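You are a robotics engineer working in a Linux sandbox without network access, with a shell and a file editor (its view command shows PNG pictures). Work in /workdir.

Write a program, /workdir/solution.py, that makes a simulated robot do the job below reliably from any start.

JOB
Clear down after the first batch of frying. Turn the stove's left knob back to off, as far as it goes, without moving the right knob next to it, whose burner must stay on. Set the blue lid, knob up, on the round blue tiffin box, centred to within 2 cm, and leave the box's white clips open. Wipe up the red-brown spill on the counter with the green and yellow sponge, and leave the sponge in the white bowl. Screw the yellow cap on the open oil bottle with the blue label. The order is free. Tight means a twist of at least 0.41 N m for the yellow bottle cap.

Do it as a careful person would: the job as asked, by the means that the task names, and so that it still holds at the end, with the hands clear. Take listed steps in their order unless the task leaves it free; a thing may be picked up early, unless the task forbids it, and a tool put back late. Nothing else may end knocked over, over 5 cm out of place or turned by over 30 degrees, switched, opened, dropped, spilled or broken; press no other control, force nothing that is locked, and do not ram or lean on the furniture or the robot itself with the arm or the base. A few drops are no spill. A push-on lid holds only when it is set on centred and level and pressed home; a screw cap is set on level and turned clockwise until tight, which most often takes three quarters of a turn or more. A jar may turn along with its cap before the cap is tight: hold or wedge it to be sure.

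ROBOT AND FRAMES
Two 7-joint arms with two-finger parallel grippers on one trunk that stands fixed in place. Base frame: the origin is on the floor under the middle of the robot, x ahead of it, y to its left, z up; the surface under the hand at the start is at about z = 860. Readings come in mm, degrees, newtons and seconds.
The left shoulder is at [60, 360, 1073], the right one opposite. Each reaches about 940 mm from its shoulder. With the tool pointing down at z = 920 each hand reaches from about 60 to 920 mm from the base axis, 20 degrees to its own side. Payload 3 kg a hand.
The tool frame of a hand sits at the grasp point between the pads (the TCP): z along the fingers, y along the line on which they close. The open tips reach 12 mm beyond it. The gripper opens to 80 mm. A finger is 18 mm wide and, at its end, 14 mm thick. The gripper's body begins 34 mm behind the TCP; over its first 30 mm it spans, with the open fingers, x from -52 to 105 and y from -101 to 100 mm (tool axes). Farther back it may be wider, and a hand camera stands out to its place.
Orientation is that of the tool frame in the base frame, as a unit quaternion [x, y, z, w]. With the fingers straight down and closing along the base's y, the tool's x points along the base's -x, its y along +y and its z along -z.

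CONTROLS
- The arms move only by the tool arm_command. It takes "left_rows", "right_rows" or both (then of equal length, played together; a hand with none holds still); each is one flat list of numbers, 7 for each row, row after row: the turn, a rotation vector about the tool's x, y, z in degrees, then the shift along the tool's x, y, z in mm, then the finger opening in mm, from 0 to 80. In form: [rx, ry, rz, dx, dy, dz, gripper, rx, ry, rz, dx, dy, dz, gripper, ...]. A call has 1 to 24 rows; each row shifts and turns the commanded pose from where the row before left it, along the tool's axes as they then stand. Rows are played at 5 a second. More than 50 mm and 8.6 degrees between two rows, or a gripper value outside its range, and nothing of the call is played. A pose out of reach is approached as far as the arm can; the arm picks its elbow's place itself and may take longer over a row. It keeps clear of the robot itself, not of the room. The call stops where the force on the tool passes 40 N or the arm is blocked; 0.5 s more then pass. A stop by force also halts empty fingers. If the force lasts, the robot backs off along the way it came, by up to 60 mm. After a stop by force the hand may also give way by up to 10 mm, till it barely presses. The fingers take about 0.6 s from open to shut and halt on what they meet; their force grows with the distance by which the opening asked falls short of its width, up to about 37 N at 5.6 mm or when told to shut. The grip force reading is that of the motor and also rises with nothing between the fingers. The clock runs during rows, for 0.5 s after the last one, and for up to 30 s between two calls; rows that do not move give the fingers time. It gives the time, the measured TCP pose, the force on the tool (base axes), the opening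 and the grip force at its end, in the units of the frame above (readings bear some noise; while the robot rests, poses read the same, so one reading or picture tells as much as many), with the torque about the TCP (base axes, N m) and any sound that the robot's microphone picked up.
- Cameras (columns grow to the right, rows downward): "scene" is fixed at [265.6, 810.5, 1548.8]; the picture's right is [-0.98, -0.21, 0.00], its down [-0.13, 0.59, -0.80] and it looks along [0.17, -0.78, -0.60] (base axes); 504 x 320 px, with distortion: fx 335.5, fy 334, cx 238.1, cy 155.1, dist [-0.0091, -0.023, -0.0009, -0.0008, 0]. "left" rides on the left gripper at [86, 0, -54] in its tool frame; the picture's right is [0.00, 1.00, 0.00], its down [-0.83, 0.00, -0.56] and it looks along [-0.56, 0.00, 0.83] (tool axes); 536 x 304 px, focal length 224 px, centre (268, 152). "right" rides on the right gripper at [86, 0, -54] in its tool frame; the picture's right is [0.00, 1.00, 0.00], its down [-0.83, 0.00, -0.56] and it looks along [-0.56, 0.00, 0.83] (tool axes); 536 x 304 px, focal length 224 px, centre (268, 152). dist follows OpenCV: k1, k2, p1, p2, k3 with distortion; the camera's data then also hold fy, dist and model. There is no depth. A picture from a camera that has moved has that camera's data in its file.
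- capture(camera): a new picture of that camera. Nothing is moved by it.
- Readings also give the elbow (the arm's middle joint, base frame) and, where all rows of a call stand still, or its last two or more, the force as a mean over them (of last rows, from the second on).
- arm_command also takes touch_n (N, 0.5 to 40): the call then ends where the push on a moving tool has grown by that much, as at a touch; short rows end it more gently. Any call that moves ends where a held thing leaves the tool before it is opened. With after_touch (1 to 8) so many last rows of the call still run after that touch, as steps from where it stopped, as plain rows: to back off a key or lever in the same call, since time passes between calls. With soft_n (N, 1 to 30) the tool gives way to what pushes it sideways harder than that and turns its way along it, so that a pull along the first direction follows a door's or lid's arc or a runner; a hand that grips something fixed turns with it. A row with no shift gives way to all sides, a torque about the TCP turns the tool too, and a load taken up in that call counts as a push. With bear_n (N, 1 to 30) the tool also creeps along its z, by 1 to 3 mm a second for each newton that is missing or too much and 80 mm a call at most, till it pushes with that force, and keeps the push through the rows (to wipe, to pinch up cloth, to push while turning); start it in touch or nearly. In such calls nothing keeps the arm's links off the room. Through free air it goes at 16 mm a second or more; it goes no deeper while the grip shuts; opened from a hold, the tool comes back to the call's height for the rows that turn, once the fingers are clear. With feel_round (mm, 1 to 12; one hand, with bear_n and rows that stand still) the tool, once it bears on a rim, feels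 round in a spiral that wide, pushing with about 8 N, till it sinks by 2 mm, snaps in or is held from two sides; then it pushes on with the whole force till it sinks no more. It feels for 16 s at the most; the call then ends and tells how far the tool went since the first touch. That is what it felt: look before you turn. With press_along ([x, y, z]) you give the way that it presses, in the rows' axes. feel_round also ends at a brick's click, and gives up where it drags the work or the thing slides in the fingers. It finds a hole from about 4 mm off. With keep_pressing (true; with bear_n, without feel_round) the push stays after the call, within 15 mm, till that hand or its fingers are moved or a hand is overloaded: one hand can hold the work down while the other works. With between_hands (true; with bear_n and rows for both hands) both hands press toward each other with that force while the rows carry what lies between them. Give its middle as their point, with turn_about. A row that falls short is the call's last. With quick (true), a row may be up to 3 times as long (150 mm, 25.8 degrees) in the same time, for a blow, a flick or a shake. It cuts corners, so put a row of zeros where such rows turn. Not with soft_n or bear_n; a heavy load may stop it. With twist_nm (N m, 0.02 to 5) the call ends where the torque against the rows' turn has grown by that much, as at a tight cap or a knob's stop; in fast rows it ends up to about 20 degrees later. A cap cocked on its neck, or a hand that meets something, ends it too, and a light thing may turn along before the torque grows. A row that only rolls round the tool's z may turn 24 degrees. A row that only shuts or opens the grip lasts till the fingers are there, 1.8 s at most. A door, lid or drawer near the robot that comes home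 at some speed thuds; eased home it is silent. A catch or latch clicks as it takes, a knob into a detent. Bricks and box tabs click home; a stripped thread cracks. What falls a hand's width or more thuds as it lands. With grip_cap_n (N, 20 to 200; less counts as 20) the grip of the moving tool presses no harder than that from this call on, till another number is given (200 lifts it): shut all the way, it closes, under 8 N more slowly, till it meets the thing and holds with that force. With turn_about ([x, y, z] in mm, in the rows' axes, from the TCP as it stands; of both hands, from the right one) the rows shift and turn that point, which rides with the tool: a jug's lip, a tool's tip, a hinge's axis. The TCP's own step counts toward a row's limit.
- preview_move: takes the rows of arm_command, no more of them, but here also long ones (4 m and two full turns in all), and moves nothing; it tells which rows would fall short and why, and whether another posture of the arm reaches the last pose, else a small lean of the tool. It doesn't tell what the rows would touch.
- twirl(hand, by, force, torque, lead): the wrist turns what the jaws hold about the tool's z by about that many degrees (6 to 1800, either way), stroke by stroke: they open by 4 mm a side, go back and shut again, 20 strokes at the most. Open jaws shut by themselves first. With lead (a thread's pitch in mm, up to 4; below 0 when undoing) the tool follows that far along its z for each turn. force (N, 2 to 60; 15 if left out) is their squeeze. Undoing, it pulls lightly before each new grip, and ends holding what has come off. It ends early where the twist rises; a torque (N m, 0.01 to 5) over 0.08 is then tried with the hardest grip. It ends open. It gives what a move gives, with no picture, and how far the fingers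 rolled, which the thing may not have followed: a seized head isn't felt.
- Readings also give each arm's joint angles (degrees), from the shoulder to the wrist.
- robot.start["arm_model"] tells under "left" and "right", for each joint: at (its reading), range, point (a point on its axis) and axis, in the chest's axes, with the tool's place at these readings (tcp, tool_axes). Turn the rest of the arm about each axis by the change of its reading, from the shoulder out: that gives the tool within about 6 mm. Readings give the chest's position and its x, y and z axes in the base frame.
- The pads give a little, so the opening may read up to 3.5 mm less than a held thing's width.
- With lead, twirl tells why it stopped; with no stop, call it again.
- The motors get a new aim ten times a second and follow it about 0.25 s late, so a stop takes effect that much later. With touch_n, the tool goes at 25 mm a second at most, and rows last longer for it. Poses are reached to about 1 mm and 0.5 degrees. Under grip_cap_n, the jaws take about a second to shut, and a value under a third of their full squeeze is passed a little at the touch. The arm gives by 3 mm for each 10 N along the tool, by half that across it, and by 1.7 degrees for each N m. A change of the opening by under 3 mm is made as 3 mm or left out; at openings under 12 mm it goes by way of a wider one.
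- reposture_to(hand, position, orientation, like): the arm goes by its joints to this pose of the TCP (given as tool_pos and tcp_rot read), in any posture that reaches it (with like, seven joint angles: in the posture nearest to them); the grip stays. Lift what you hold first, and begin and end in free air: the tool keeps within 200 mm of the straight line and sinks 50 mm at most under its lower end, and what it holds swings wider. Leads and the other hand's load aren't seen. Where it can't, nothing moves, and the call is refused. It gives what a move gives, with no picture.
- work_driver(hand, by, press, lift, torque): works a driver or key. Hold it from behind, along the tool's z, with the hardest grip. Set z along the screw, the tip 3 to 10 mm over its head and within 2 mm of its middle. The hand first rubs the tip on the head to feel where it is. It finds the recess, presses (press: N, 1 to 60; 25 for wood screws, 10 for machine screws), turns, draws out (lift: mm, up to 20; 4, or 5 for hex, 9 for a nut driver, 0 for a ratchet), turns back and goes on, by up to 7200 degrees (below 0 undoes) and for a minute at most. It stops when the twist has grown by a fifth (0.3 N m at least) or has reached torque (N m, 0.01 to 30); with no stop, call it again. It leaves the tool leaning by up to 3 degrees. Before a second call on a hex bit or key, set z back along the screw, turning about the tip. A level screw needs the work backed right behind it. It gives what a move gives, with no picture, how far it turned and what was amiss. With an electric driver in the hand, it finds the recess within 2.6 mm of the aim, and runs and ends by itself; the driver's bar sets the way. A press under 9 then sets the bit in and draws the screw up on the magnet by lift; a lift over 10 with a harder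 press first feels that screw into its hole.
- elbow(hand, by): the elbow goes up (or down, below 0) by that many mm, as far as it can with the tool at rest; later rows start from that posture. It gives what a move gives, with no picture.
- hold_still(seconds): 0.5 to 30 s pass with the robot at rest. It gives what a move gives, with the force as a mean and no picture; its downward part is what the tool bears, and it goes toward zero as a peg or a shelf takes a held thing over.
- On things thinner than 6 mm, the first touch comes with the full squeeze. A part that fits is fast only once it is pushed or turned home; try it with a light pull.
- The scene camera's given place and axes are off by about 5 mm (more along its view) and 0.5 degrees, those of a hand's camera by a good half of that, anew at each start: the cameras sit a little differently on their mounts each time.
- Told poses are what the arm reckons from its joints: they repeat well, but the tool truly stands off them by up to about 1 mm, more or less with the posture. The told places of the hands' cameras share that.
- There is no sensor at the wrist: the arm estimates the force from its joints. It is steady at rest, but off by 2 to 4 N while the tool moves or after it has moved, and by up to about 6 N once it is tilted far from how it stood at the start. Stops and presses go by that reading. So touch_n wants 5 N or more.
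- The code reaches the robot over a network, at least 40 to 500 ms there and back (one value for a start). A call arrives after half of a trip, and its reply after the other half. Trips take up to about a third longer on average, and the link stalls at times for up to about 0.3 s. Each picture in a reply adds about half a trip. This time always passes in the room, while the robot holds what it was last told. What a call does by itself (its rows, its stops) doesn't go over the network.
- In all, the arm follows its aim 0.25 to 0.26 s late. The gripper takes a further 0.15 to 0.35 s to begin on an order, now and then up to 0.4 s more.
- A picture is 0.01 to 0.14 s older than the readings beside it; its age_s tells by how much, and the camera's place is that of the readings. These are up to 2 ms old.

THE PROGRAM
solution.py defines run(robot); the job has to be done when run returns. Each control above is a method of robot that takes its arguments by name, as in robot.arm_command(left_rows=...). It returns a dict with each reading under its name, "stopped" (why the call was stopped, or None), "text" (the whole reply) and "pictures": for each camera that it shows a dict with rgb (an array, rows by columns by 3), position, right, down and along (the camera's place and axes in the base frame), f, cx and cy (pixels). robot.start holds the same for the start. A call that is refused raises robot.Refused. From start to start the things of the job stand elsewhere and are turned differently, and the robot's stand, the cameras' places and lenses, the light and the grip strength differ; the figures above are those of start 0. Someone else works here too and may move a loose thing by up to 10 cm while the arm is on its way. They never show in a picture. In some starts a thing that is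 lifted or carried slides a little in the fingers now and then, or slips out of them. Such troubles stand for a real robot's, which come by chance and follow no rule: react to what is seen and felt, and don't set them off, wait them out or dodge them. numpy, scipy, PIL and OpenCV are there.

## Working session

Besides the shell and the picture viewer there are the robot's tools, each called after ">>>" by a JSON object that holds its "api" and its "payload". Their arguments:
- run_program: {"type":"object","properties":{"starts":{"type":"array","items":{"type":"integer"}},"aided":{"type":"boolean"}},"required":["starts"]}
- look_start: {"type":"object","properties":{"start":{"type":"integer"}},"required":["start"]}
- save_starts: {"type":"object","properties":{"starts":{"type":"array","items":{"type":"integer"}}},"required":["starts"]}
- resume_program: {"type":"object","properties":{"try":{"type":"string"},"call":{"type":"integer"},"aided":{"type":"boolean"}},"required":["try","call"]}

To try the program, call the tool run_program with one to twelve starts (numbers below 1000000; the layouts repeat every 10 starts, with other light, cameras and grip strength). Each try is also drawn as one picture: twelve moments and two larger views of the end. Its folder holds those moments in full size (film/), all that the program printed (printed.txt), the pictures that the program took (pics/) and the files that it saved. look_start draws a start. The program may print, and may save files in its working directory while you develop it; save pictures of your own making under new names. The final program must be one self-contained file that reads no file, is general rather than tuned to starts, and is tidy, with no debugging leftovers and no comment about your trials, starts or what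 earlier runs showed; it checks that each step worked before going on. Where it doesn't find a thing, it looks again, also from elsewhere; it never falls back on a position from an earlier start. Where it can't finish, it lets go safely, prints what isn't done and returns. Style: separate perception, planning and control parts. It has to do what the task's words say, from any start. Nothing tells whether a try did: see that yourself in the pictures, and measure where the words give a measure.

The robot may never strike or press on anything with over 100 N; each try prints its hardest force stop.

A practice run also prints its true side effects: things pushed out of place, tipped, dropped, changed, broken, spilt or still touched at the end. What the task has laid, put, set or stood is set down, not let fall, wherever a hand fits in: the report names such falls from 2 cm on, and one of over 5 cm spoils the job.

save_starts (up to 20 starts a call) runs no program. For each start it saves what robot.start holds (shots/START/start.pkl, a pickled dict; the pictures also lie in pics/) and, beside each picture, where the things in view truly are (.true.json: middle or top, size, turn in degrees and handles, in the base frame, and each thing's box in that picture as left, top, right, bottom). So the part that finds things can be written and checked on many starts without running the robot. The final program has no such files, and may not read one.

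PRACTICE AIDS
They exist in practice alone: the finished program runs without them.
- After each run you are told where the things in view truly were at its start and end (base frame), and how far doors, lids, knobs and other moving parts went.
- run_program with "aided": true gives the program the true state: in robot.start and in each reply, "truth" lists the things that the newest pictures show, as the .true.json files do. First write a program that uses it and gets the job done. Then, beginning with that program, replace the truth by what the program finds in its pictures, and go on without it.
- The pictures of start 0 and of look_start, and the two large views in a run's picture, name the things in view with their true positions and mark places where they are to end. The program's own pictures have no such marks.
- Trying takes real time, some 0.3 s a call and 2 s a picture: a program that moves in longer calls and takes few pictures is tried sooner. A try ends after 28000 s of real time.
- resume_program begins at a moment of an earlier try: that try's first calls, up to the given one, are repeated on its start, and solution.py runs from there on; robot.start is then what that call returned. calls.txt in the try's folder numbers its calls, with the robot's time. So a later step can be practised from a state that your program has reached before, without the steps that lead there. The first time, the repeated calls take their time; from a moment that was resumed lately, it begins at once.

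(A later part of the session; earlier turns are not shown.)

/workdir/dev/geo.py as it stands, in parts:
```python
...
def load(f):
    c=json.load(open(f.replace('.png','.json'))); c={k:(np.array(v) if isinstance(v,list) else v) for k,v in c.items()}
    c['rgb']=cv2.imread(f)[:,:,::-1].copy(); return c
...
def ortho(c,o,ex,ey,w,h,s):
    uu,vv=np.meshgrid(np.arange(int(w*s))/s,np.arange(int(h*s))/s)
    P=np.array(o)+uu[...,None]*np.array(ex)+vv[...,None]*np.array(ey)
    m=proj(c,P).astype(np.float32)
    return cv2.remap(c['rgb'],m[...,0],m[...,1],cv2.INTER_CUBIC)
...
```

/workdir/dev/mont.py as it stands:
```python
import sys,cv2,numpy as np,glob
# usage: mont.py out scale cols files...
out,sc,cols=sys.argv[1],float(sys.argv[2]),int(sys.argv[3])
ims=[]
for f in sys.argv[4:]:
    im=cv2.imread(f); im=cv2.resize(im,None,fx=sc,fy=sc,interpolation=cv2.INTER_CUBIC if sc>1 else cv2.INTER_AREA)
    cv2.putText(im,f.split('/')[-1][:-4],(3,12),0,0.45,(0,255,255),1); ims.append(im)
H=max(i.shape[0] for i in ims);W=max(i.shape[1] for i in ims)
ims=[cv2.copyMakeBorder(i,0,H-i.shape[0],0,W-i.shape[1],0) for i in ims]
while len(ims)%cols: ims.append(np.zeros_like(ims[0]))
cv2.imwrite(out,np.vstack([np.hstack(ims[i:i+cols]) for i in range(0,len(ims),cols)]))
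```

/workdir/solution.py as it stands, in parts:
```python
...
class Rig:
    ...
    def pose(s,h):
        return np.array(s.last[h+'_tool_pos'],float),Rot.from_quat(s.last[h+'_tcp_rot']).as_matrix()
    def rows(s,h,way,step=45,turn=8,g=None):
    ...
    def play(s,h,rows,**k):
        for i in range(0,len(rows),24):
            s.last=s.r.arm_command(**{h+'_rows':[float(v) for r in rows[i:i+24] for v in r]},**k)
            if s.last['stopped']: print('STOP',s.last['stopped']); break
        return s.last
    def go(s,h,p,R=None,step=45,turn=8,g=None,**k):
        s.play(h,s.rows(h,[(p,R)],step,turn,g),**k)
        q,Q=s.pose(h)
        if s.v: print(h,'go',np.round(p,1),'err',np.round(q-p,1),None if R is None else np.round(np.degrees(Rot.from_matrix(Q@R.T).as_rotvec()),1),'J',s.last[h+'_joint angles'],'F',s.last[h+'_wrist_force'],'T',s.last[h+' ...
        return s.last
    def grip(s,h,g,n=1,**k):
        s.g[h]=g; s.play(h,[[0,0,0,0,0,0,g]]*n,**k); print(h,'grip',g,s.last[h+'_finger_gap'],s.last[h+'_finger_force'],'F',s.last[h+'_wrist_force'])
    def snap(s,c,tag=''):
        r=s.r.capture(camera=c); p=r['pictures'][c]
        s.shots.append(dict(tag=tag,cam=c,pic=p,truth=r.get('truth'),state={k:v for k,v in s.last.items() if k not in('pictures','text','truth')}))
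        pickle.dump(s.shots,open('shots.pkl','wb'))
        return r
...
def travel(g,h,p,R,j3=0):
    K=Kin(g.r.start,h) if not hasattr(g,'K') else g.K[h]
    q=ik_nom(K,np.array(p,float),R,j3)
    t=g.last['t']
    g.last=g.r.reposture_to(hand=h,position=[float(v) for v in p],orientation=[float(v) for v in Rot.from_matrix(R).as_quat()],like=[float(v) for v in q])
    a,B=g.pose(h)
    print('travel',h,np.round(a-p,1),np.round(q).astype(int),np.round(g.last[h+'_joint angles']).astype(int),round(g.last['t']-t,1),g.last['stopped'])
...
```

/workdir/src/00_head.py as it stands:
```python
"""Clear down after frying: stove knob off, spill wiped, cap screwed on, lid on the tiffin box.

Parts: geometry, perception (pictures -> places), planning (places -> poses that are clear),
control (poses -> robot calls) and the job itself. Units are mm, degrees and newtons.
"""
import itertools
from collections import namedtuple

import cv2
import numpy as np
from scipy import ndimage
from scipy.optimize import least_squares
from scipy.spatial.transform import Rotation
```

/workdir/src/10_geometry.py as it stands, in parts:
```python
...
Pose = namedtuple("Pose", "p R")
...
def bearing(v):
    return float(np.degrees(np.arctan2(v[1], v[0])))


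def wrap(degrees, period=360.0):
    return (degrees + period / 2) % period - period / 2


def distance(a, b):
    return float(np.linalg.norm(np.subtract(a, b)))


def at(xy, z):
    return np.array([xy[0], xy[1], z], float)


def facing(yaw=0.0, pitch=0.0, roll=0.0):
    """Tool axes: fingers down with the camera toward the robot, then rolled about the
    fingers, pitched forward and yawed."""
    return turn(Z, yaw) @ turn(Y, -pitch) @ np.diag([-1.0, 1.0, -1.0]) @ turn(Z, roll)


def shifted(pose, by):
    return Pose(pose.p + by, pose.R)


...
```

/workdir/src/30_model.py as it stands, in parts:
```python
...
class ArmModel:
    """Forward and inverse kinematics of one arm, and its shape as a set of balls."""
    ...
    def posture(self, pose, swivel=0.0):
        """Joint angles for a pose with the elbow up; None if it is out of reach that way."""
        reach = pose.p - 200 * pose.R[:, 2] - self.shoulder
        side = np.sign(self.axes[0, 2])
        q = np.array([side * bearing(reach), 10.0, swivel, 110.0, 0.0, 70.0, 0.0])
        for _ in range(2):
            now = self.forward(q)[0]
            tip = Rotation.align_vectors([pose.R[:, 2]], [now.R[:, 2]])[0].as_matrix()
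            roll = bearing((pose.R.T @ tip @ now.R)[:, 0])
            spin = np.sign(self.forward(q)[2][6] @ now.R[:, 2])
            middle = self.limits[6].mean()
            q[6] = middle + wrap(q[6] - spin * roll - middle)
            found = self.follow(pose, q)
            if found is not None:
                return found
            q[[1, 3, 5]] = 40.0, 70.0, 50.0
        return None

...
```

>>> {"api": "run_program", "payload": {"starts": [4], "aided": true}}

```text
start 4: the program ran to its end; ended at 24 s after 22 calls; force stops 1, the hardest at 40 N; side effects: sponge was laid on the spill, not wiped over it; picture: runs/008_start4/film.png
truly, at the start (base frame, mm): left stove knob middle [934.0, 5.0, 906.0], turned to 90.0 degrees (shut 0.0, open 170.0); tiffin lid middle [349.0, 285.0, 879.0], turned -93.0 degrees; blue tiffin box middle [568.0, 132.0, 903.0], turned -3.0 degrees; sponge middle [275.0, 72.0, 876.0]; blue oil bottle middle [454.0, -218.0, 961.0], turned -115.0 degrees; right stove knob middle [934.0, -85.0, 906.0], turned to 90.0 degrees (shut 0.0, open 170.0); kadai pan middle [674.0, -240.0, 908.0], turned -90.0 degrees; mustard cup middle [602.0, -401.0, 885.0], turned -90.0 degrees; back tiffin clip middle [512.0, 214.0, 906.0], turned to 100.0 degrees (shut 0.0, open 100.0); coriander cup middle [663.0, -411.0, 885.0], turned -90.0 degrees; cumin cup middle [563.0, -449.0, 885.0], turned -90.0 degrees; cereal bowl middle [397.0, -372.0, 894.0], turned 93.0 degrees; chilli cup middle [624.0, -459.0, 885.0], turned -90.0 degrees; spice spoon middle [687.0, -481.0, 907.0], turned -110.0 degrees; round spice box middle [624.0, -459.0, 890.0], turned -90.0 degrees; salt jar lid middle [879.0, -256.0, 967.0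], turned -90.0 degrees
truly, at the end (base frame, mm): left stove knob middle [934.0, 5.0, 906.0], turned to -0.0 degrees (shut 0.0, open 170.0); tiffin lid middle [349.0, 285.0, 879.0], turned -93.0 degrees; blue tiffin box middle [568.0, 132.0, 903.0], turned -3.0 degrees; sponge middle [275.0, 72.0, 876.0]; blue oil bottle middle [454.0, -218.0, 961.0], turned -115.0 degrees; right stove knob middle [934.0, -85.0, 906.0], turned to 90.0 degrees (shut 0.0, open 170.0); side tiffin clip middle [668.0, 133.0, 906.0], turned to 100.0 degrees (shut 0.0, open 100.0); blue work mat middle [734.0, -183.0, 861.0], turned -90.0 degrees; left pan support middle [1078.0, 165.0, 952.0], turned -90.0 degrees; front tiffin clip middle [513.0, 49.0, 906.0], turned to 100.0 degrees (shut 0.0, open 100.0); salt jar lid middle [879.0, -256.0, 967.0], turned -90.0 degrees; lime middle [850.0, 360.0, 883.0], turned -90.0 degrees; white salt jar middle [879.0, -256.0, 917.0], turned -90.0 degrees; kadai pan middle [674.0, -240.0, 908.0], turned -90.0 degrees; lime middle [925.0, 370.0, 883.0], turned -30.0 degrees; back tiffin clip middle [512.0, 214.0, 906.0], turned to 100.0 degrees (shut 0.0, open 100.0)
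truly, parts that move: left stove knob turns from 0 (shut) to 170 (open) degrees: 90 at the start, -0 to 90 on the way, -0 at the end; right stove knob turns from 0 (shut) to 170 (open) degrees: 90 at the start, 90 to 90 on the way, 90 at the end; back tiffin clip turns from 0 (shut) to 100 (open) degrees: 100 at the start, 100 to 100 on the way, 100 at the end; side tiffin clip turns from 0 (shut) to 100 (open) degrees: 100 at the start, 100 to 100 on the way, 100 at the end; front tiffin clip turns from 0 (shut) to 100 (open) degrees: 100 at the start, 100 to 100 on the way, 100 at the end
travel left [-0.2  0.3  0. ] [ 32  26 -10  91 -27  26  45] [ 31  26  -9  91 -28  27  46] 2.2 None
[894.4, 0.2, -0.1] [0.1, -1.3, 0.2] 63.3 90.0 False
[909.9, 0.2, 1.0] [1.5, -1.5, 1.5] 55.9 90.0 False
STOP stopped in row 6 (left hand): the force on the tool passed its limit at 40 N (the readings are from after the stop); the commanded pose is now the measured one
[918.3, -0.8, 0.5] [-2.6, -2.1, 0.1] 50.8 90.0 False
[914.1, 0.2, -0.1] [-0.9, 0.2, 0.1] 53.2 90.0 False
[914.6, 11.5, 9.4] [0.8, -2.2, 1.2] 56.3 90.0 False
[922.8, 12.1, 11.0] [-0.1, -2.8, 2.1] 51.7 90.0 False
[922.0, 6.1, 10.3] [-1.6, 2.5, 2.1] 50.2 90.0 False
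[922.0, -5.7, 9.7] [-0.9, -2.3, 2.3] 46.6 44.8 False
[922.3, -10.2, 9.9] [-1.6, -1.4, 1.5] 45.0 42.9 False
[922.2, -16.2, 9.9] [0.2, -0.1, 0.9] 43.0 42.5 False
[922.5, -17.4, 8.0] [-3.2, -1.4, 4.4] 41.0 34.2 False
[921.6, -16.7, 3.9] [-1.9, -3.6, 5.7] 42.8 16.8 False
[921.7, -16.7, 1.0] [-9.8, -2.6, 8.2] 40.9 -0.0 False
[921.7, -16.7, 1.0] [-14.1, -1.3, 13.8] 41.7 -0.0 False
[909.7, -12.7, -5.4] [1.1, -1.9, 1.8] 51.9 -0.0 False
```

```bash
cd /workdir; cat > dev/ctl0.py <<'E'
import pickle
class Rig:
    def __init__(s,robot):
        s.robot=robot; s.last=robot.start; s.shots=[]
        s.left,s.right=Arm(s,'left'),Arm(s,'right')
    def call(s,name,**k):
        s.last=getattr(s.robot,name)(**k); return s.last
    def snap(s,c,tag=''):
        r=s.robot.capture(camera=c)
        s.shots.append(dict(tag=tag,cam=c,pic=r['pictures'][c],truth=r.get('truth'),state={k:v for k,v in s.last.items() if k not in('pictures','text','truth')}))
        pickle.dump(s.shots,open('shots.pkl','wb')); s.tr=r.get('truth'); 
        return r
    def t(s,name):
        for src in (s.last.get('truth'),getattr(s,'tr',None)):
            for t in src or []:
                if t['name']==name: return t
class Arm:
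    def __init__(s,rig,h):
        s.rig,s.h=rig,h; s.M=ArmModel(rig.robot.start,h); s.aim=s.pose; s.opening=min(80.,rig.last[h+'_finger_gap'])
    def rd(s,n): return s.rig.last[s.h+'_'+n]
    @property
    def pose(s): return Pose(np.array(s.rd('tool_pos')),Rotation.from_quat(s.rd('tcp_rot')).as_matrix())
    def move(s,*way,step=40,ang=8,**k):
        rows=[];aims=[]; p,R=s.aim
        for q,Q in way:
            rv=Rotation.from_matrix(R.T@Q).as_rotvec()
            n=max(1,int(np.ceil(max(distance(q,p)/step,np.degrees(np.linalg.norm(rv))/ang))))
            d=(q-p)/n
            for i in range(n):
                rows.append([*np.degrees(rv/n),*(R.T@d),s.opening]); R=R@Rotation.from_rotvec(rv/n).as_matrix(); p=p+d; aims.append(Pose(p,R))
        for i in range(0,len(rows),24):
            r=s.rig.call('arm_command',**{s.h+'_rows':[float(v) for r in rows[i:i+24] for v in r]},**k)
            s.aim=aims[min(i+24,len(rows))-1]
            if r['stopped'] or 'out of reach' in r['text']: s.aim=s.pose; break
        if 'bear_n' in k or 'soft_n' in k: s.aim=s.pose
        return r
    def hold(s,n=1,**k): return s.move(*[s.aim]*n,**k)
    def grip(s,g,**k):
        s.opening=g; s.hold(1,**k); return s.rd('finger_gap')
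    def travel(s,pose,swivel=0):
        q=s.M.posture(pose,swivel)
        s.rig.call('reposture_to',hand=s.h,position=pose.p.tolist(),orientation=Rotation.from_matrix(pose.R).as_quat().tolist(),like=q.tolist()); s.aim=pose
    def rep(s,tag=''):
        r=s.rig.last; skip=('left_','right_','chest','t:','left joints','right joints')
        print(tag,s.pose.p.round(1).tolist(),'gap',s.rd('finger_gap'),s.rd('finger_force'),'F',s.rd('wrist_force'),'T',s.rd('wrist_torque'),';'.join(l[:170] for l in r['text'].split('\n') if not l.startswith(skip)))
def start_truth(robot,name):
    for t in robot.start['truth']:
        if t['name']==name: return t
E
cat > dev/mk.sh <<'E'
cat src/00_head.py src/10_geometry.py src/30_model.py dev/ctl0.py > solution.py; cat >> solution.py
E
sh dev/mk.sh <<'E'
def run(robot):
    g=Rig(robot); L=g.left; Rr=g.right
    lid=np.array(start_truth(robot,'tiffin lid')['centre']); box=np.array(start_truth(robot,'blue tiffin box')['centre'])
    sp=start_truth(robot,'sponge'); c=np.array(sp['corners'])[:,:2]; s=np.array(sp['centre'])
    # sponge
    e=c[1]-c[0]; f=c[2]-c[1]; w=e if np.linalg.norm(e)<np.linalg.norm(f) else f
    yaw=wrap(bearing(w)-90,180); print('yaw',yaw,np.linalg.norm(e),np.linalg.norm(f))
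    R=facing(yaw)
    L.travel(Pose(at(s,1100),R)); g.snap('left')
    L.move(Pose(at(s,930),R)); g.snap('left')
    L.move(Pose(at(s,882),R),step=10,touch_n=10); L.rep('down')
    L.grip(0,grip_cap_n=20); L.rep('grip'); L.hold(3); L.rep(); g.snap('left'); g.snap('scene')
    L.move(Pose(at(s,930),R),step=15); L.rep('lift'); g.snap('left')
    spill=np.array([497,0.])
    L.move(Pose(at(spill+[-70,0],930),R),step=20); g.snap('left')
    L.move(Pose(at(spill+[-70,0],870),R),step=3,touch_n=6); L.rep('touch')
    z=L.pose.p[2]
    L.hold(4,bear_n=7); L.rep('bear'); z=L.pose.p[2]
    L.move(Pose(at(spill+[30,0],z),R),step=10,bear_n=7); L.rep('wiped'); g.snap('left')
    L.move(Pose(at(spill+[30,0],930),R),step=15); L.rep('up'); g.snap('left'); g.snap('scene')
    L.move(Pose(at(s,930),R),step=20); g.snap('left'); g.snap('scene')
    L.move(Pose(at(s,870),R),step=3,touch_n=6); L.rep('touch')
    L.grip(80); L.move(Pose(at(s,1000),R)); g.snap('left'); print(g.t('sponge'))
    R=facing(0)
    L.move(Pose(at(lid,1000),R)); L.grip(50); g.snap('left')
    L.move(Pose(at(lid,910),R));L.move(Pose(at(lid,880),R),step=1.5,touch_n=6); L.rep('lid touch')
    L.move(shifted(L.pose,2*Z)); L.grip(0,grip_cap_n=200); L.rep('grip'); g.snap('left'); z=L.pose.p[2]
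    L.move(Pose(at(lid,z+110),R),step=15); L.rep('lift'); g.snap('left')
    L.move(Pose(at(box,z+110),R),step=20); L.rep('over'); g.snap('left')
    L.move(Pose(at(box,z+60),R),step=2,touch_n=6); L.rep('set'); g.snap('left');print(g.t('tiffin lid'))
    L.hold(6,bear_n=15); L.rep('press');print(g.t('tiffin lid'))
    L.grip(50); L.move(Pose(at(box,1100),R)); g.snap('left'); print(g.t('tiffin lid'))
E
```

```text
(no output)
```

>>> {"api": "run_program", "payload": {"starts": [0], "aided": true}}

```text
start 0: the program ran to its end; ended at 66 s after 46 calls; force stops 0; side effects: sponge was laid on the spill, not wiped over it; picture: runs/009_start0/film.png
truly, at the start (base frame, mm): left stove knob middle [934.0, 5.0, 906.0], turned to 90.0 degrees (shut 0.0, open 170.0); tiffin lid middle [325.0, 308.0, 879.0], turned 164.0 degrees; blue tiffin box middle [626.0, 216.0, 903.0], turned -175.0 degrees; sponge middle [319.0, 7.0, 876.0]; blue oil bottle middle [406.0, -117.0, 961.0], turned -8.0 degrees; right stove knob middle [934.0, -85.0, 906.0], turned to 90.0 degrees (shut 0.0, open 170.0); side tiffin clip middle [528.0, 200.0, 906.0], turned to 100.0 degrees (shut 0.0, open 100.0); kadai pan middle [674.0, -240.0, 908.0], turned -90.0 degrees; back tiffin clip middle [694.0, 144.0, 906.0], turned to 100.0 degrees (shut 0.0, open 100.0); cereal bowl middle [385.0, -388.0, 894.0], turned -125.0 degrees; mustard cup middle [602.0, -401.0, 885.0], turned -90.0 degrees; yellow bottle cap middle [320.0, -130.0, 868.0], turned -90.0 degrees; front tiffin clip middle [667.0, 307.0, 906.0], turned to 100.0 degrees (shut 0.0, open 100.0); cumin cup middle [563.0, -449.0, 885.0], turned -90.0 degrees; coriander cup middle [663.0, -411.0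, 885.0], turned -90.0 degrees; blue work mat middle [734.0, -183.0, 861.0], turned -90.0 degrees
truly, at the end (base frame, mm): left stove knob middle [934.0, 5.0, 906.0], turned to 90.0 degrees (shut 0.0, open 170.0); tiffin lid middle [325.0, 308.0, 879.0], turned 164.0 degrees; blue tiffin box middle [626.0, 216.0, 903.0], turned -175.0 degrees; sponge middle [319.0, 10.0, 876.0]; blue oil bottle middle [411.0, -118.0, 961.0], turned -23.0 degrees; right stove knob middle [934.0, -85.0, 906.0], turned to 90.0 degrees (shut 0.0, open 170.0); side tiffin clip middle [528.0, 200.0, 906.0], turned to 100.0 degrees (shut 0.0, open 100.0); front tiffin clip middle [667.0, 307.0, 906.0], turned to 100.0 degrees (shut 0.0, open 100.0); back tiffin clip middle [694.0, 144.0, 906.0], turned to 100.0 degrees (shut 0.0, open 100.0); semolina plate middle [665.0, 430.0, 873.0], turned -90.0 degrees; lime middle [850.0, 360.0, 883.0], turned -90.0 degrees; kadai pan middle [674.0, -240.0, 908.0], turned -90.0 degrees; cereal bowl middle [385.0, -388.0, 894.0], turned -125.0 degrees; mustard cup middle [602.0, -401.0, 885.0], turned -90.0 degrees; lime middle [925.0, 370.0, 883.0], turned -30.0 degrees; cumin cup middle [563.0, -449.0, 885.0], turned -90.0 degrees
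truly, parts that move: left stove knob turns from 0 (shut) to 170 (open) degrees: 90 at the start, 90 to 90 on the way, 90 at the end; right stove knob turns from 0 (shut) to 170 (open) degrees: 90 at the start, 90 to 90 on the way, 90 at the end; side tiffin clip turns from 0 (shut) to 100 (open) degrees: 100 at the start, 100 to 100 on the way, 100 at the end; back tiffin clip turns from 0 (shut) to 100 (open) degrees: 100 at the start, 100 to 100 on the way, 100 at the end; front tiffin clip turns from 0 (shut) to 100 (open) degrees: 100 at the start, 100 to 100 on the way, 100 at the end; top counter unit drawer slides from 0 (shut) to 475 (open) mm: 0 at the start, 0 to 0 on the way, 0 at the end
yaw 13.348727113287381 60.63827174318213 90.47098982546837
down [318.8, 6.9, 882.0] gap 79.9 0.0 F [0.8, 1.1, 3.1] T [-0.09, -0.04, -0.01] 
grip [318.9, 6.7, 882.0] gap 28.1 12.2 F [1.5, 0.3, 2.9] T [-0.11, 0.07, 0.01] 
 [318.9, 6.7, 882.5] gap 24.7 16.9 F [3.3, 1.2, 1.5] T [-0.15, 0.31, 0.04] 
lift [318.3, 7.6, 930.0] gap 24.0 17.5 F [0.2, -1.1, -1.8] T [0.18, 0.02, -0.02] 
touch [427.0, 1.0, 919.1] gap 24.0 17.6 F [2.5, 1.3, -2.3] T [0.06, 0.23, 0.11] stopped in row 6 (left hand): the force on the tool changed by as much as was asked; the commanded pose now lies on the row's line, as far along as the tool got
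bear [427.1, -0.1, 907.9] gap 24.0 17.0 F [2.3, 2.7, 0.5] T [-0.48, 0.12, 0.14] 
wiped [526.0, -1.0, 882.0] gap 24.2 18.1 F [-1.8, -1.0, 3.9] T [0.02, 0.0, 0.06] 
up [527.4, 0.5, 928.2] gap 24.0 17.0 F [2.1, 0.1, -1.5] T [-0.01, 0.18, -0.1] 
touch [319.5, 8.2, 883.0] gap 24.0 17.4 F [-0.1, 1.7, -0.3] T [-0.2, 0.03, -0.05] stopped in row 17 (left hand): the force on the tool changed by as much as was asked; the commanded pose now lies on the row's line, as far along as the tool got
{'name': 'sponge', 'centre': [319.0, 10.0, 876.0], 'corners': [[370.0, -9.0, 863.0], [356.0, 49.0, 889.0], [269.0, 29.0, 877.0], [282.0, -30.0, 889.0]], 'top_z': 892.0}
lid touch [325.5, 308.3, 909.6] gap 49.9 0.1 F [-0.1, -0.3, -1.5] T [-0.03, -0.02, 0.08] 
grip [325.5, 308.9, 941.1] gap 0.0 25.3 F [1.8, -1.4, 0.9] T [0.13, 0.23, -0.07] 
lift [325.0, 308.6, 1080.8] gap 0.0 26.1 F [0.2, 3.1, -1.6] T [-0.35, 0.03, -0.08] 
over [625.7, 214.6, 1081.9] gap 0.0 26.0 F [-0.5, -1.8, 0.0] T [0.12, -0.12, -0.05] 
set [625.7, 214.7, 1032.0] gap 0.0 26.2 F [1.2, 0.3, 1.6] T [0.01, 0.12, 0.05] 
{'name': 'tiffin lid', 'centre': [325.0, 308.0, 879.0], 'size': [140.0, 140.0, 38.0], 'yaw': 164.0, 'tilt': 0, 'foot_top_z': [860.0, 898.0]}
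press [626.0, 214.3, 1012.2] gap 0.0 26.1 F [1.1, 1.5, 0.9] T [-0.25, 0.1, 0.03] 
{'name': 'tiffin lid', 'centre': [325.0, 308.0, 879.0], 'size': [140.0, 140.0, 38.0], 'yaw': 164.0, 'tilt': 0, 'foot_top_z': [860.0, 898.0]}
{'name': 'tiffin lid', 'centre': [325.0, 308.0, 879.0], 'size': [140.0, 140.0, 38.0], 'yaw': 164.0, 'tilt': 0, 'foot_top_z': [860.0, 898.0]}
```

```bash
cd /workdir; d=$(ls -d runs/* | tail -1); head -12 $d/printed.txt | cut -c1-200; python3 dev/mont.py dev/a.png 0.9 3 $(ls $d/pics/*.png | grep -v 000_)
```

```text
yaw 13.348727113287381 60.63827174318213 90.47098982546837
down [318.8, 6.9, 882.0] gap 79.9 0.0 F [0.8, 1.1, 3.1] T [-0.09, -0.04, -0.01] 
grip [318.9, 6.7, 882.0] gap 28.1 12.2 F [1.5, 0.3, 2.9] T [-0.11, 0.07, 0.01] 
 [318.9, 6.7, 882.5] gap 24.7 16.9 F [3.3, 1.2, 1.5] T [-0.15, 0.31, 0.04] 
lift [318.3, 7.6, 930.0] gap 24.0 17.5 F [0.2, -1.1, -1.8] T [0.18, 0.02, -0.02] 
touch [427.0, 1.0, 919.1] gap 24.0 17.6 F [2.5, 1.3, -2.3] T [0.06, 0.23, 0.11] stopped in row 6 (left hand): the force on the tool changed by as much as was asked; the commanded pose now lies on the 
bear [427.1, -0.1, 907.9] gap 24.0 17.0 F [2.3, 2.7, 0.5] T [-0.48, 0.12, 0.14] 
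wiped [526.0, -1.0, 882.0] gap 24.2 18.1 F [-1.8, -1.0, 3.9] T [0.02, 0.0, 0.06] 
up [527.4, 0.5, 928.2] gap 24.0 17.0 F [2.1, 0.1, -1.5] T [-0.01, 0.18, -0.1] 
touch [319.5, 8.2, 883.0] gap 24.0 17.4 F [-0.1, 1.7, -0.3] T [-0.2, 0.03, -0.05] stopped in row 17 (left hand): the force on the tool changed by as much as was asked; the commanded pose now lies on t
{'name': 'sponge', 'centre': [319.0, 10.0, 876.0], 'corners': [[370.0, -9.0, 863.0], [356.0, 49.0, 889.0], [269.0, 29.0, 877.0], [282.0, -30.0, 889.0]], 'top_z': 892.0}
lid touch [325.5, 308.3, 909.6] gap 49.9 0.1 F [-0.1, -0.3, -1.5] T [-0.03, -0.02, 0.08] 
```

View /workdir/dev/a.png

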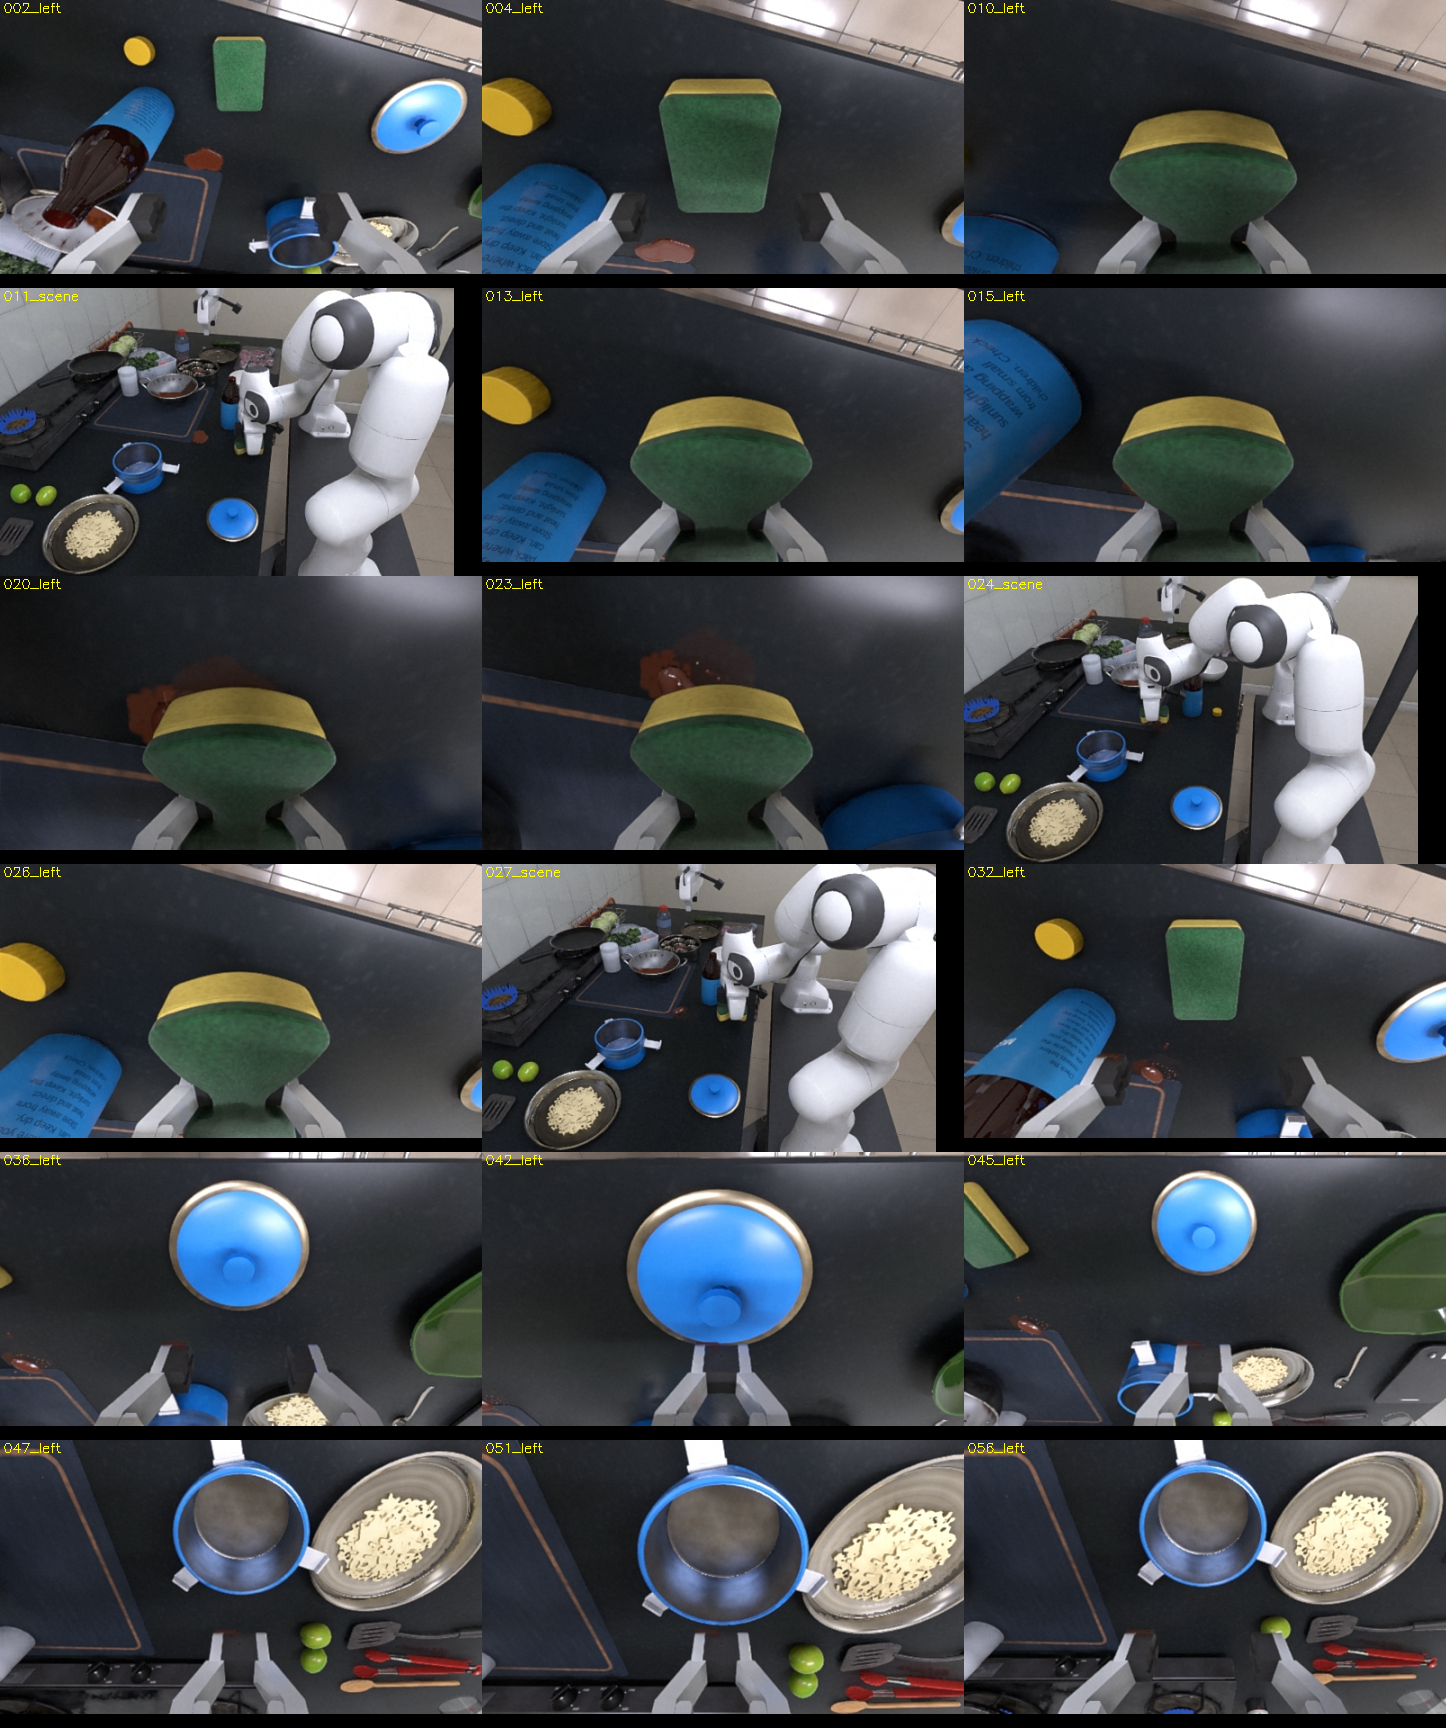

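```bash
cd /workdir; d=$(ls -d runs/* | tail -1); sed -n 28,38p $d/calls.txt; sh dev/mk.sh <<'E'
def run(robot):
    g=Rig(robot); L=g.left
    L.move(shifted(L.pose,-10*Z))
    for st,k in [(1.5,{}),(1.5,dict(touch_n=6)),(1.0,dict(touch_n=6)),(0.5,dict(touch_n=6)),(0.5,{}),(1.9,dict(touch_n=6)),(2.1,dict(touch_n=6))]:
        z=L.pose.p[2]; t=g.last['t']
        r=L.move(shifted(L.aim,-10*st*Z),step=st+1e-6,**k); print(st,k,round(L.pose.p[2]-z,1),round(r['t']-t,1)); 
        if st==1.5: L.rep()
E
```

```text
28 36.2 s arm_command
29 38.2 s arm_command
30 38.3 s capture
31 40.0 s arm_command
32 44.6 s arm_command
33 45.5 s arm_command
34 46.8 s arm_command
35 46.9 s capture
36 49.6 s arm_command
37 49.8 s capture
38 53.8 s arm_command
```

>>> {"api": "resume_program", "payload": {"try": "runs/009_start0", "call": 1}}

```text
start 0: the program ran to its end; ended at 21 s after 8 calls; force stops 0; side effects: sponge was laid on the spill, not wiped over it; picture: runs/010_start0/film.png
truly, at the start (base frame, mm): left stove knob middle [934.0, 5.0, 906.0], turned to 90.0 degrees (shut 0.0, open 170.0); tiffin lid middle [325.0, 308.0, 879.0], turned 164.0 degrees; blue tiffin box middle [626.0, 216.0, 903.0], turned -175.0 degrees; sponge middle [319.0, 7.0, 876.0]; blue oil bottle middle [406.0, -117.0, 961.0], turned -8.0 degrees; right stove knob middle [934.0, -85.0, 906.0], turned to 90.0 degrees (shut 0.0, open 170.0); side tiffin clip middle [528.0, 200.0, 906.0], turned to 100.0 degrees (shut 0.0, open 100.0); kadai pan middle [674.0, -240.0, 908.0], turned -90.0 degrees; back tiffin clip middle [694.0, 144.0, 906.0], turned to 100.0 degrees (shut 0.0, open 100.0); cereal bowl middle [385.0, -388.0, 894.0], turned -125.0 degrees; mustard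 cup middle [602.0, -401.0, 885.0], turned -90.0 degrees; yellow bottle cap middle [320.0, -130.0, 868.0], turned -90.0 degrees; front tiffin clip middle [667.0, 307.0, 906.0], turned to 100.0 degrees (shut 0.0, open 100.0); cumin cup middle [563.0, -449.0, 885.0], turned -90.0 degrees; coriander cup middle [663.0, -411.0, 885.0], turned -90.0 degrees; blue work mat middle [734.0, -183.0, 861.0], turned -90.0 degrees
truly, at the end (base frame, mm): left stove knob middle [934.0, 5.0, 906.0], turned to 90.0 degrees (shut 0.0, open 170.0); tiffin lid middle [325.0, 308.0, 879.0], turned 164.0 degrees; blue tiffin box middle [626.0, 216.0, 903.0], turned -175.0 degrees; sponge middle [319.0, 7.0, 876.0]; blue oil bottle middle [406.0, -117.0, 961.0], turned -8.0 degrees; right stove knob middle [934.0, -85.0, 906.0], turned to 90.0 degrees (shut 0.0, open 170.0); side tiffin clip middle [528.0, 200.0, 906.0], turned to 100.0 degrees (shut 0.0, open 100.0); kadai pan middle [674.0, -240.0, 908.0], turned -90.0 degrees; cereal bowl middle [385.0, -388.0, 894.0], turned -125.0 degrees; mustard cup middle [602.0, -401.0, 885.0], turned -90.0 degrees; cumin cup middle [563.0, -449.0, 885.0], turned -90.0 degrees; coriander cup middle [663.0, -411.0, 885.0], turned -90.0 degrees; back tiffin clip middle [694.0, 144.0, 906.0], turned to 100.0 degrees (shut 0.0, open 100.0); blue work mat middle [734.0, -183.0, 861.0], turned -90.0 degrees; chilli cup middle [624.0, -459.0, 885.0], turned -90.0 degrees; round spice box middle [624.0, -459.0, 890.0], turned -90.0 degrees
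truly, parts that move: left stove knob turns from 0 (shut) to 170 (open) degrees: 90 at the start, 90 to 90 on the way, 90 at the end; right stove knob turns from 0 (shut) to 170 (open) degrees: 90 at the start, 90 to 90 on the way, 90 at the end; side tiffin clip turns from 0 (shut) to 100 (open) degrees: 100 at the start, 100 to 100 on the way, 100 at the end; back tiffin clip turns from 0 (shut) to 100 (open) degrees: 100 at the start, 100 to 100 on the way, 100 at the end; front tiffin clip turns from 0 (shut) to 100 (open) degrees: 100 at the start, 100 to 100 on the way, 100 at the end
1.5 {} -15.2 2.7
 [318.9, 7.1, 1074.7] gap 79.9 0.2 F [1.5, -0.7, 1.1] T [0.01, 0.15, 0.02] 
1.5 {'touch_n': 6} -15.0 2.6
 [318.8, 6.9, 1059.7] gap 79.9 0.1 F [1.3, 1.7, 1.1] T [-0.33, 0.11, 0.04] 
1.0 {'touch_n': 6} -10.3 2.7
0.5 {'touch_n': 6} -3.9 2.6
0.5 {} -5.5 2.6
1.9 {'touch_n': 6} -18.7 2.7
2.1 {'touch_n': 6} -21.4 2.6
```

```bash
cd /workdir; python3 - <<E
import pickle
for s in pickle.load(open('runs/009_start0/shots.pkl','rb')): print(s['cam'],s['state']['t'],s['state']['left_tool_pos'],s['state']['left_joint angles'],s['state']['stopped'] and s['state']['stopped'][:40],[ (k,v) for k,v in s['state'].items() if k.startswith('left hand')])
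E
sed -n 22,30p runs/009_start0/calls.txt
```

```text
left 1.8 [318.6, 7.3, 1100.0] [51.6, -20.5, 2.0, 136.0, 0.6, 64.4, 66.7] None []
left 3.6 [318.9, 6.9, 929.9] [49.9, -5.1, 3.9, 148.3, 0.5, 36.8, 66.8] None []
left 11.5 [318.9, 6.7, 882.5] [49.4, 1.8, 4.3, 149.4, -0.5, 28.7, 67.5] None []
scene 11.5 [318.9, 6.7, 882.5] [49.4, 1.8, 4.3, 149.4, -0.5, 28.7, 67.5] None []
left 13.3 [318.3, 7.6, 930.0] [49.2, -5.3, 4.7, 148.5, 0.6, 36.7, 66.7] None []
left 15.4 [426.9, 0.2, 930.1] [43.7, 6.2, 0.7, 133.9, -0.3, 39.9, 58.0] None []
left 21.4 [526.0, -1.0, 882.0] [38.8, 22.1, -1.0, 118.8, 0.1, 39.0, 51.0] None []
left 23.1 [527.4, 0.5, 928.2] [38.4, 17.4, -0.9, 117.9, 0.4, 44.9, 50.6] None []
scene 23.1 [527.4, 0.5, 928.2] [38.4, 17.4, -0.9, 117.9, 0.4, 44.9, 50.6] None []
left 26.4 [319.0, 8.5, 927.8] [46.4, -5.1, 7.3, 148.5, 1.3, 36.6, 65.9] None []
scene 26.4 [319.0, 8.5, 927.8] [46.4, -5.1, 7.3, 148.5, 1.3, 36.6, 65.9] None []
left 33.7 [317.9, 8.1, 1000.1] [45.6, -13.8, 8.2, 145.2, 2.7, 48.4, 64.9] None []
left 38.2 [325.4, 308.8, 999.3] [25.8, -51.1, -17.1, 171.2, -15.0, 59.5, 22.4] None []
left 46.8 [325.5, 308.9, 941.1] [55.2, -60.9, -57.0, 172.9, -54.3, 64.4, 48.1] None []
left 49.6 [325.0, 308.6, 1080.8] [59.0, -69.9, -37.9, 159.3, -35.2, 86.2, 46.2] None []
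left 53.8 [625.7, 214.6, 1081.9] [121.7, -27.0, -97.3, 108.5, -28.5, 70.1, 33.7] None []
left 60.5 [625.7, 214.7, 1032.0] [124.8, -29.4, -102.1, 112.5, -32.0, 64.3, 35.9] None []
left 65.2 [625.9, 216.5, 1099.4] [121.1, -26.3, -96.1, 106.5, -27.5, 72.7, 32.9] None []
22 26.5 s capture
23 26.7 s capture
24 30.8 s arm_command
25 32.5 s arm_command
26 33.7 s arm_command
27 33.8 s capture
28 36.2 s arm_command
29 38.2 s arm_command
30 38.3 s capture
```

```bash
cd /workdir; python3 - <<'E'
import re
s=open('dev/ctl0.py').read()
s=s.replace("        if 'bear_n' in k or 'soft_n' in k: s.aim=s.pose\n","        if 'bear_n' in k or 'soft_n' in k: s.aim=s.pose\n        if distance(s.aim.p,s.pose.p)>5: s.rep('OFF'); s.aim=s.pose\n")
open('dev/ctl0.py','w').write(s)
E
sh dev/mk.sh <<'E'
def run(robot):
    g=Rig(robot); L=g.left; Rr=g.right
    sp=start_truth(robot,'sponge'); c=np.array(sp['corners'])[:,:2]; s=np.array(sp['centre'])
    e=c[1]-c[0]; f=c[2]-c[1]; w=e if np.linalg.norm(e)<np.linalg.norm(f) else f
    yaw=wrap(bearing(w)-90,180)
    R=facing(yaw); spill=np.array([494,100.])
    L.travel(Pose(at(spill+[70,0],1000),facing(0))); g.snap('left')
    L.move(Pose(at(s,1000),R))
    L.move(Pose(at(s,884),R),step=20,touch_n=10)
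    L.grip(36); L.rep('grip')
    L.move(Pose(at(s,930),R),step=15)
    R=facing(0)
    for i,dy in enumerate((0,0,-15,15,0)):
        L.move(Pose(at(spill+[-70,dy],930),R),step=30)
        L.move(Pose(at(spill+[-70,dy],892),R),step=20)
        L.move(Pose(at(spill+[-70,dy],872),R),step=2,touch_n=6); 
        L.hold(4,bear_n=8); L.rep('bear'); z=L.pose.p[2]
        L.move(Pose(at(spill+[60,dy],z),R),step=8,bear_n=8); L.rep('wiped')
        L.move(Pose(at(spill+[60,dy],930),R),Pose(at(spill+[90,0],1000),R),step=25); g.snap('left')
    L.move(Pose(at(s,950),facing(yaw)))
    L.move(Pose(at(s,872),facing(yaw)),step=4,touch_n=6); L.grip(80);L.move(Pose(at(s,1000),facing(yaw)),Pose(at(spill+[70,0],1000),R)); g.snap('left')
E
```

```text
(no output)
```

>>> {"api": "run_program", "payload": {"starts": [2], "aided": true}}

```text
start 2: the program ran to its end; ended at 98 s after 46 calls; force stops 0; side effects: none; picture: runs/011_start2/film.png
truly, at the start (base frame, mm): left stove knob middle [934.0, 105.0, 906.0], turned to 90.0 degrees (shut 0.0, open 170.0); tiffin lid middle [455.0, 273.0, 879.0], turned -45.0 degrees; blue tiffin box middle [762.0, 283.0, 903.0], turned 23.0 degrees; sponge middle [387.0, 59.0, 876.0]; blue oil bottle middle [436.0, -71.0, 961.0], turned 99.0 degrees; right stove knob middle [934.0, 15.0, 906.0], turned to 90.0 degrees (shut 0.0, open 170.0); mustard cup middle [602.0, -301.0, 885.0], turned -90.0 degrees; kadai pan middle [674.0, -140.0, 908.0], turned -90.0 degrees; spice spoon middle [687.0, -381.0, 907.0], turned -110.0 degrees; back tiffin clip middle [675.0, 331.0, 906.0], turned to 100.0 degrees (shut 0.0, open 100.0); coriander cup middle [663.0, -311.0, 885.0], turned -90.0 degrees; cumin cup middle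 [562.0, -350.0, 885.0], turned -90.0 degrees; chilli cup middle [624.0, -359.0, 885.0], turned -90.0 degrees; red bottle cap middle [754.0, -534.0, 1017.0], turned -90.0 degrees; round spice box middle [624.0, -359.0, 890.0], turned -90.0 degrees; turmeric cup middle [685.0, -369.0, 885.0], turned -90.0 degrees
truly, at the end (base frame, mm): left stove knob middle [934.0, 105.0, 906.0], turned to 90.0 degrees (shut 0.0, open 170.0); tiffin lid middle [455.0, 273.0, 879.0], turned -45.0 degrees; blue tiffin box middle [762.0, 283.0, 903.0], turned 23.0 degrees; sponge middle [388.0, 58.0, 876.0]; blue oil bottle middle [436.0, -71.0, 961.0], turned 99.0 degrees; right stove knob middle [934.0, 15.0, 906.0], turned to 90.0 degrees (shut 0.0, open 170.0); front tiffin clip middle [750.0, 184.0, 906.0], turned to 100.0 degrees (shut 0.0, open 100.0); back tiffin clip middle [675.0, 331.0, 906.0], turned to 100.0 degrees (shut 0.0, open 100.0); kadai pan middle [676.0, -140.0, 908.0], turned -90.0 degrees; blue work mat middle [737.0, -84.0, 861.0], turned -90.0 degrees; yellow bottle cap middle [320.0, -30.0, 868.0], turned -90.0 degrees; side tiffin clip middle [851.0, 328.0, 906.0], turned to 100.0 degrees (shut 0.0, open 100.0); salt jar lid middle [881.0, -157.0, 967.0], turned -90.0 degrees; mustard cup middle [603.0, -301.0, 885.0], turned -90.0 degrees; white salt jar middle [881.0, -157.0, 917.0], turned -90.0 degrees; spice spoon middle [688.0, -382.0, 907.0], turned -111.0 degrees
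truly, parts that move: left stove knob turns from 0 (shut) to 170 (open) degrees: 90 at the start, 90 to 90 on the way, 90 at the end; right stove knob turns from 0 (shut) to 170 (open) degrees: 90 at the start, 90 to 90 on the way, 90 at the end; back tiffin clip turns from 0 (shut) to 100 (open) degrees: 100 at the start, 100 to 100 on the way, 100 at the end; front tiffin clip turns from 0 (shut) to 100 (open) degrees: 100 at the start, 100 to 100 on the way, 100 at the end; side tiffin clip turns from 0 (shut) to 100 (open) degrees: 100 at the start, 100 to 100 on the way, 100 at the end
grip [386.4, 59.2, 884.7] gap 37.6 7.8 F [-1.2, 0.5, 2.8] T [-0.09, -0.25, 0.01] stopped in row 1 (left hand): the held thing left the tool; the commanded pose is now the measured one
bear [424.5, 99.2, 881.0] gap 37.3 8.7 F [0.4, -0.4, 5.1] T [-0.13, 0.0, 0.06] 
wiped [552.3, 98.5, 878.9] gap 37.2 8.9 F [-5.6, 1.4, 7.6] T [-0.35, -0.08, 0.07] 
OFF [585.9, 100.9, 995.4] gap 37.0 7.8 F [-1.0, 1.8, -1.8] T [-0.42, -0.09, 0.07] 
bear [424.6, 100.2, 879.6] gap 37.3 8.8 F [0.1, 1.3, 5.7] T [-0.29, -0.04, 0.0] 
wiped [552.5, 99.3, 878.3] gap 37.2 9.0 F [-4.2, 0.1, 8.6] T [-0.3, 0.12, 0.1] 
bear [424.9, 84.8, 879.2] gap 37.3 8.8 F [-1.8, 0.8, 7.1] T [-0.21, -0.21, 0.12] 
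wiped [553.3, 84.1, 878.2] gap 37.2 9.1 F [-2.5, 2.5, 9.1] T [-0.44, 0.22, 0.11] 
bear [425.1, 115.9, 879.4] gap 37.3 9.0 F [-3.2, 1.2, 4.5] T [-0.31, -0.26, 0.21] 
wiped [552.5, 114.1, 878.1] gap 37.2 9.1 F [-5.2, 0.8, 9.6] T [-0.1, -0.11, 0.04] 
bear [425.2, 100.4, 880.3] gap 37.2 9.2 F [-2.7, 1.8, 5.2] T [-0.37, -0.22, 0.21] 
wiped [553.3, 100.4, 878.3] gap 37.2 8.8 F [-5.9, 2.2, 7.0] T [-0.31, -0.18, 0.14]
```

```bash
cd /workdir; cat > dev/topview.py <<'E'
import sys; sys.path.insert(0,'dev')
from geo import *
x,y,w,s=map(float,sys.argv[1:5]); ims=[]
for f in sys.argv[5:]:
    im=ortho(load(f),[x+w/2,y+w/2,860],[0,-1,0],[-1,0,0],w,w,s); im=(255*(im/255.)**.7).astype(np.uint8)[:,:,::-1].copy()
    cv2.putText(im,f.split('/')[-1][:-4],(3,12),0,0.45,(0,255,255),1); ims.append(im)
while len(ims)%4: ims.append(ims[0]*0)
cv2.imwrite('dev/a.png',np.vstack([np.hstack(ims[i:i+4]) for i in range(0,len(ims),4)]))
E
d=$(ls -d runs/* | tail -1); python3 dev/topview.py 494 100 180 2 $(ls $d/pics/*left.png | grep -v 000_)
```

```text
(no output)
```

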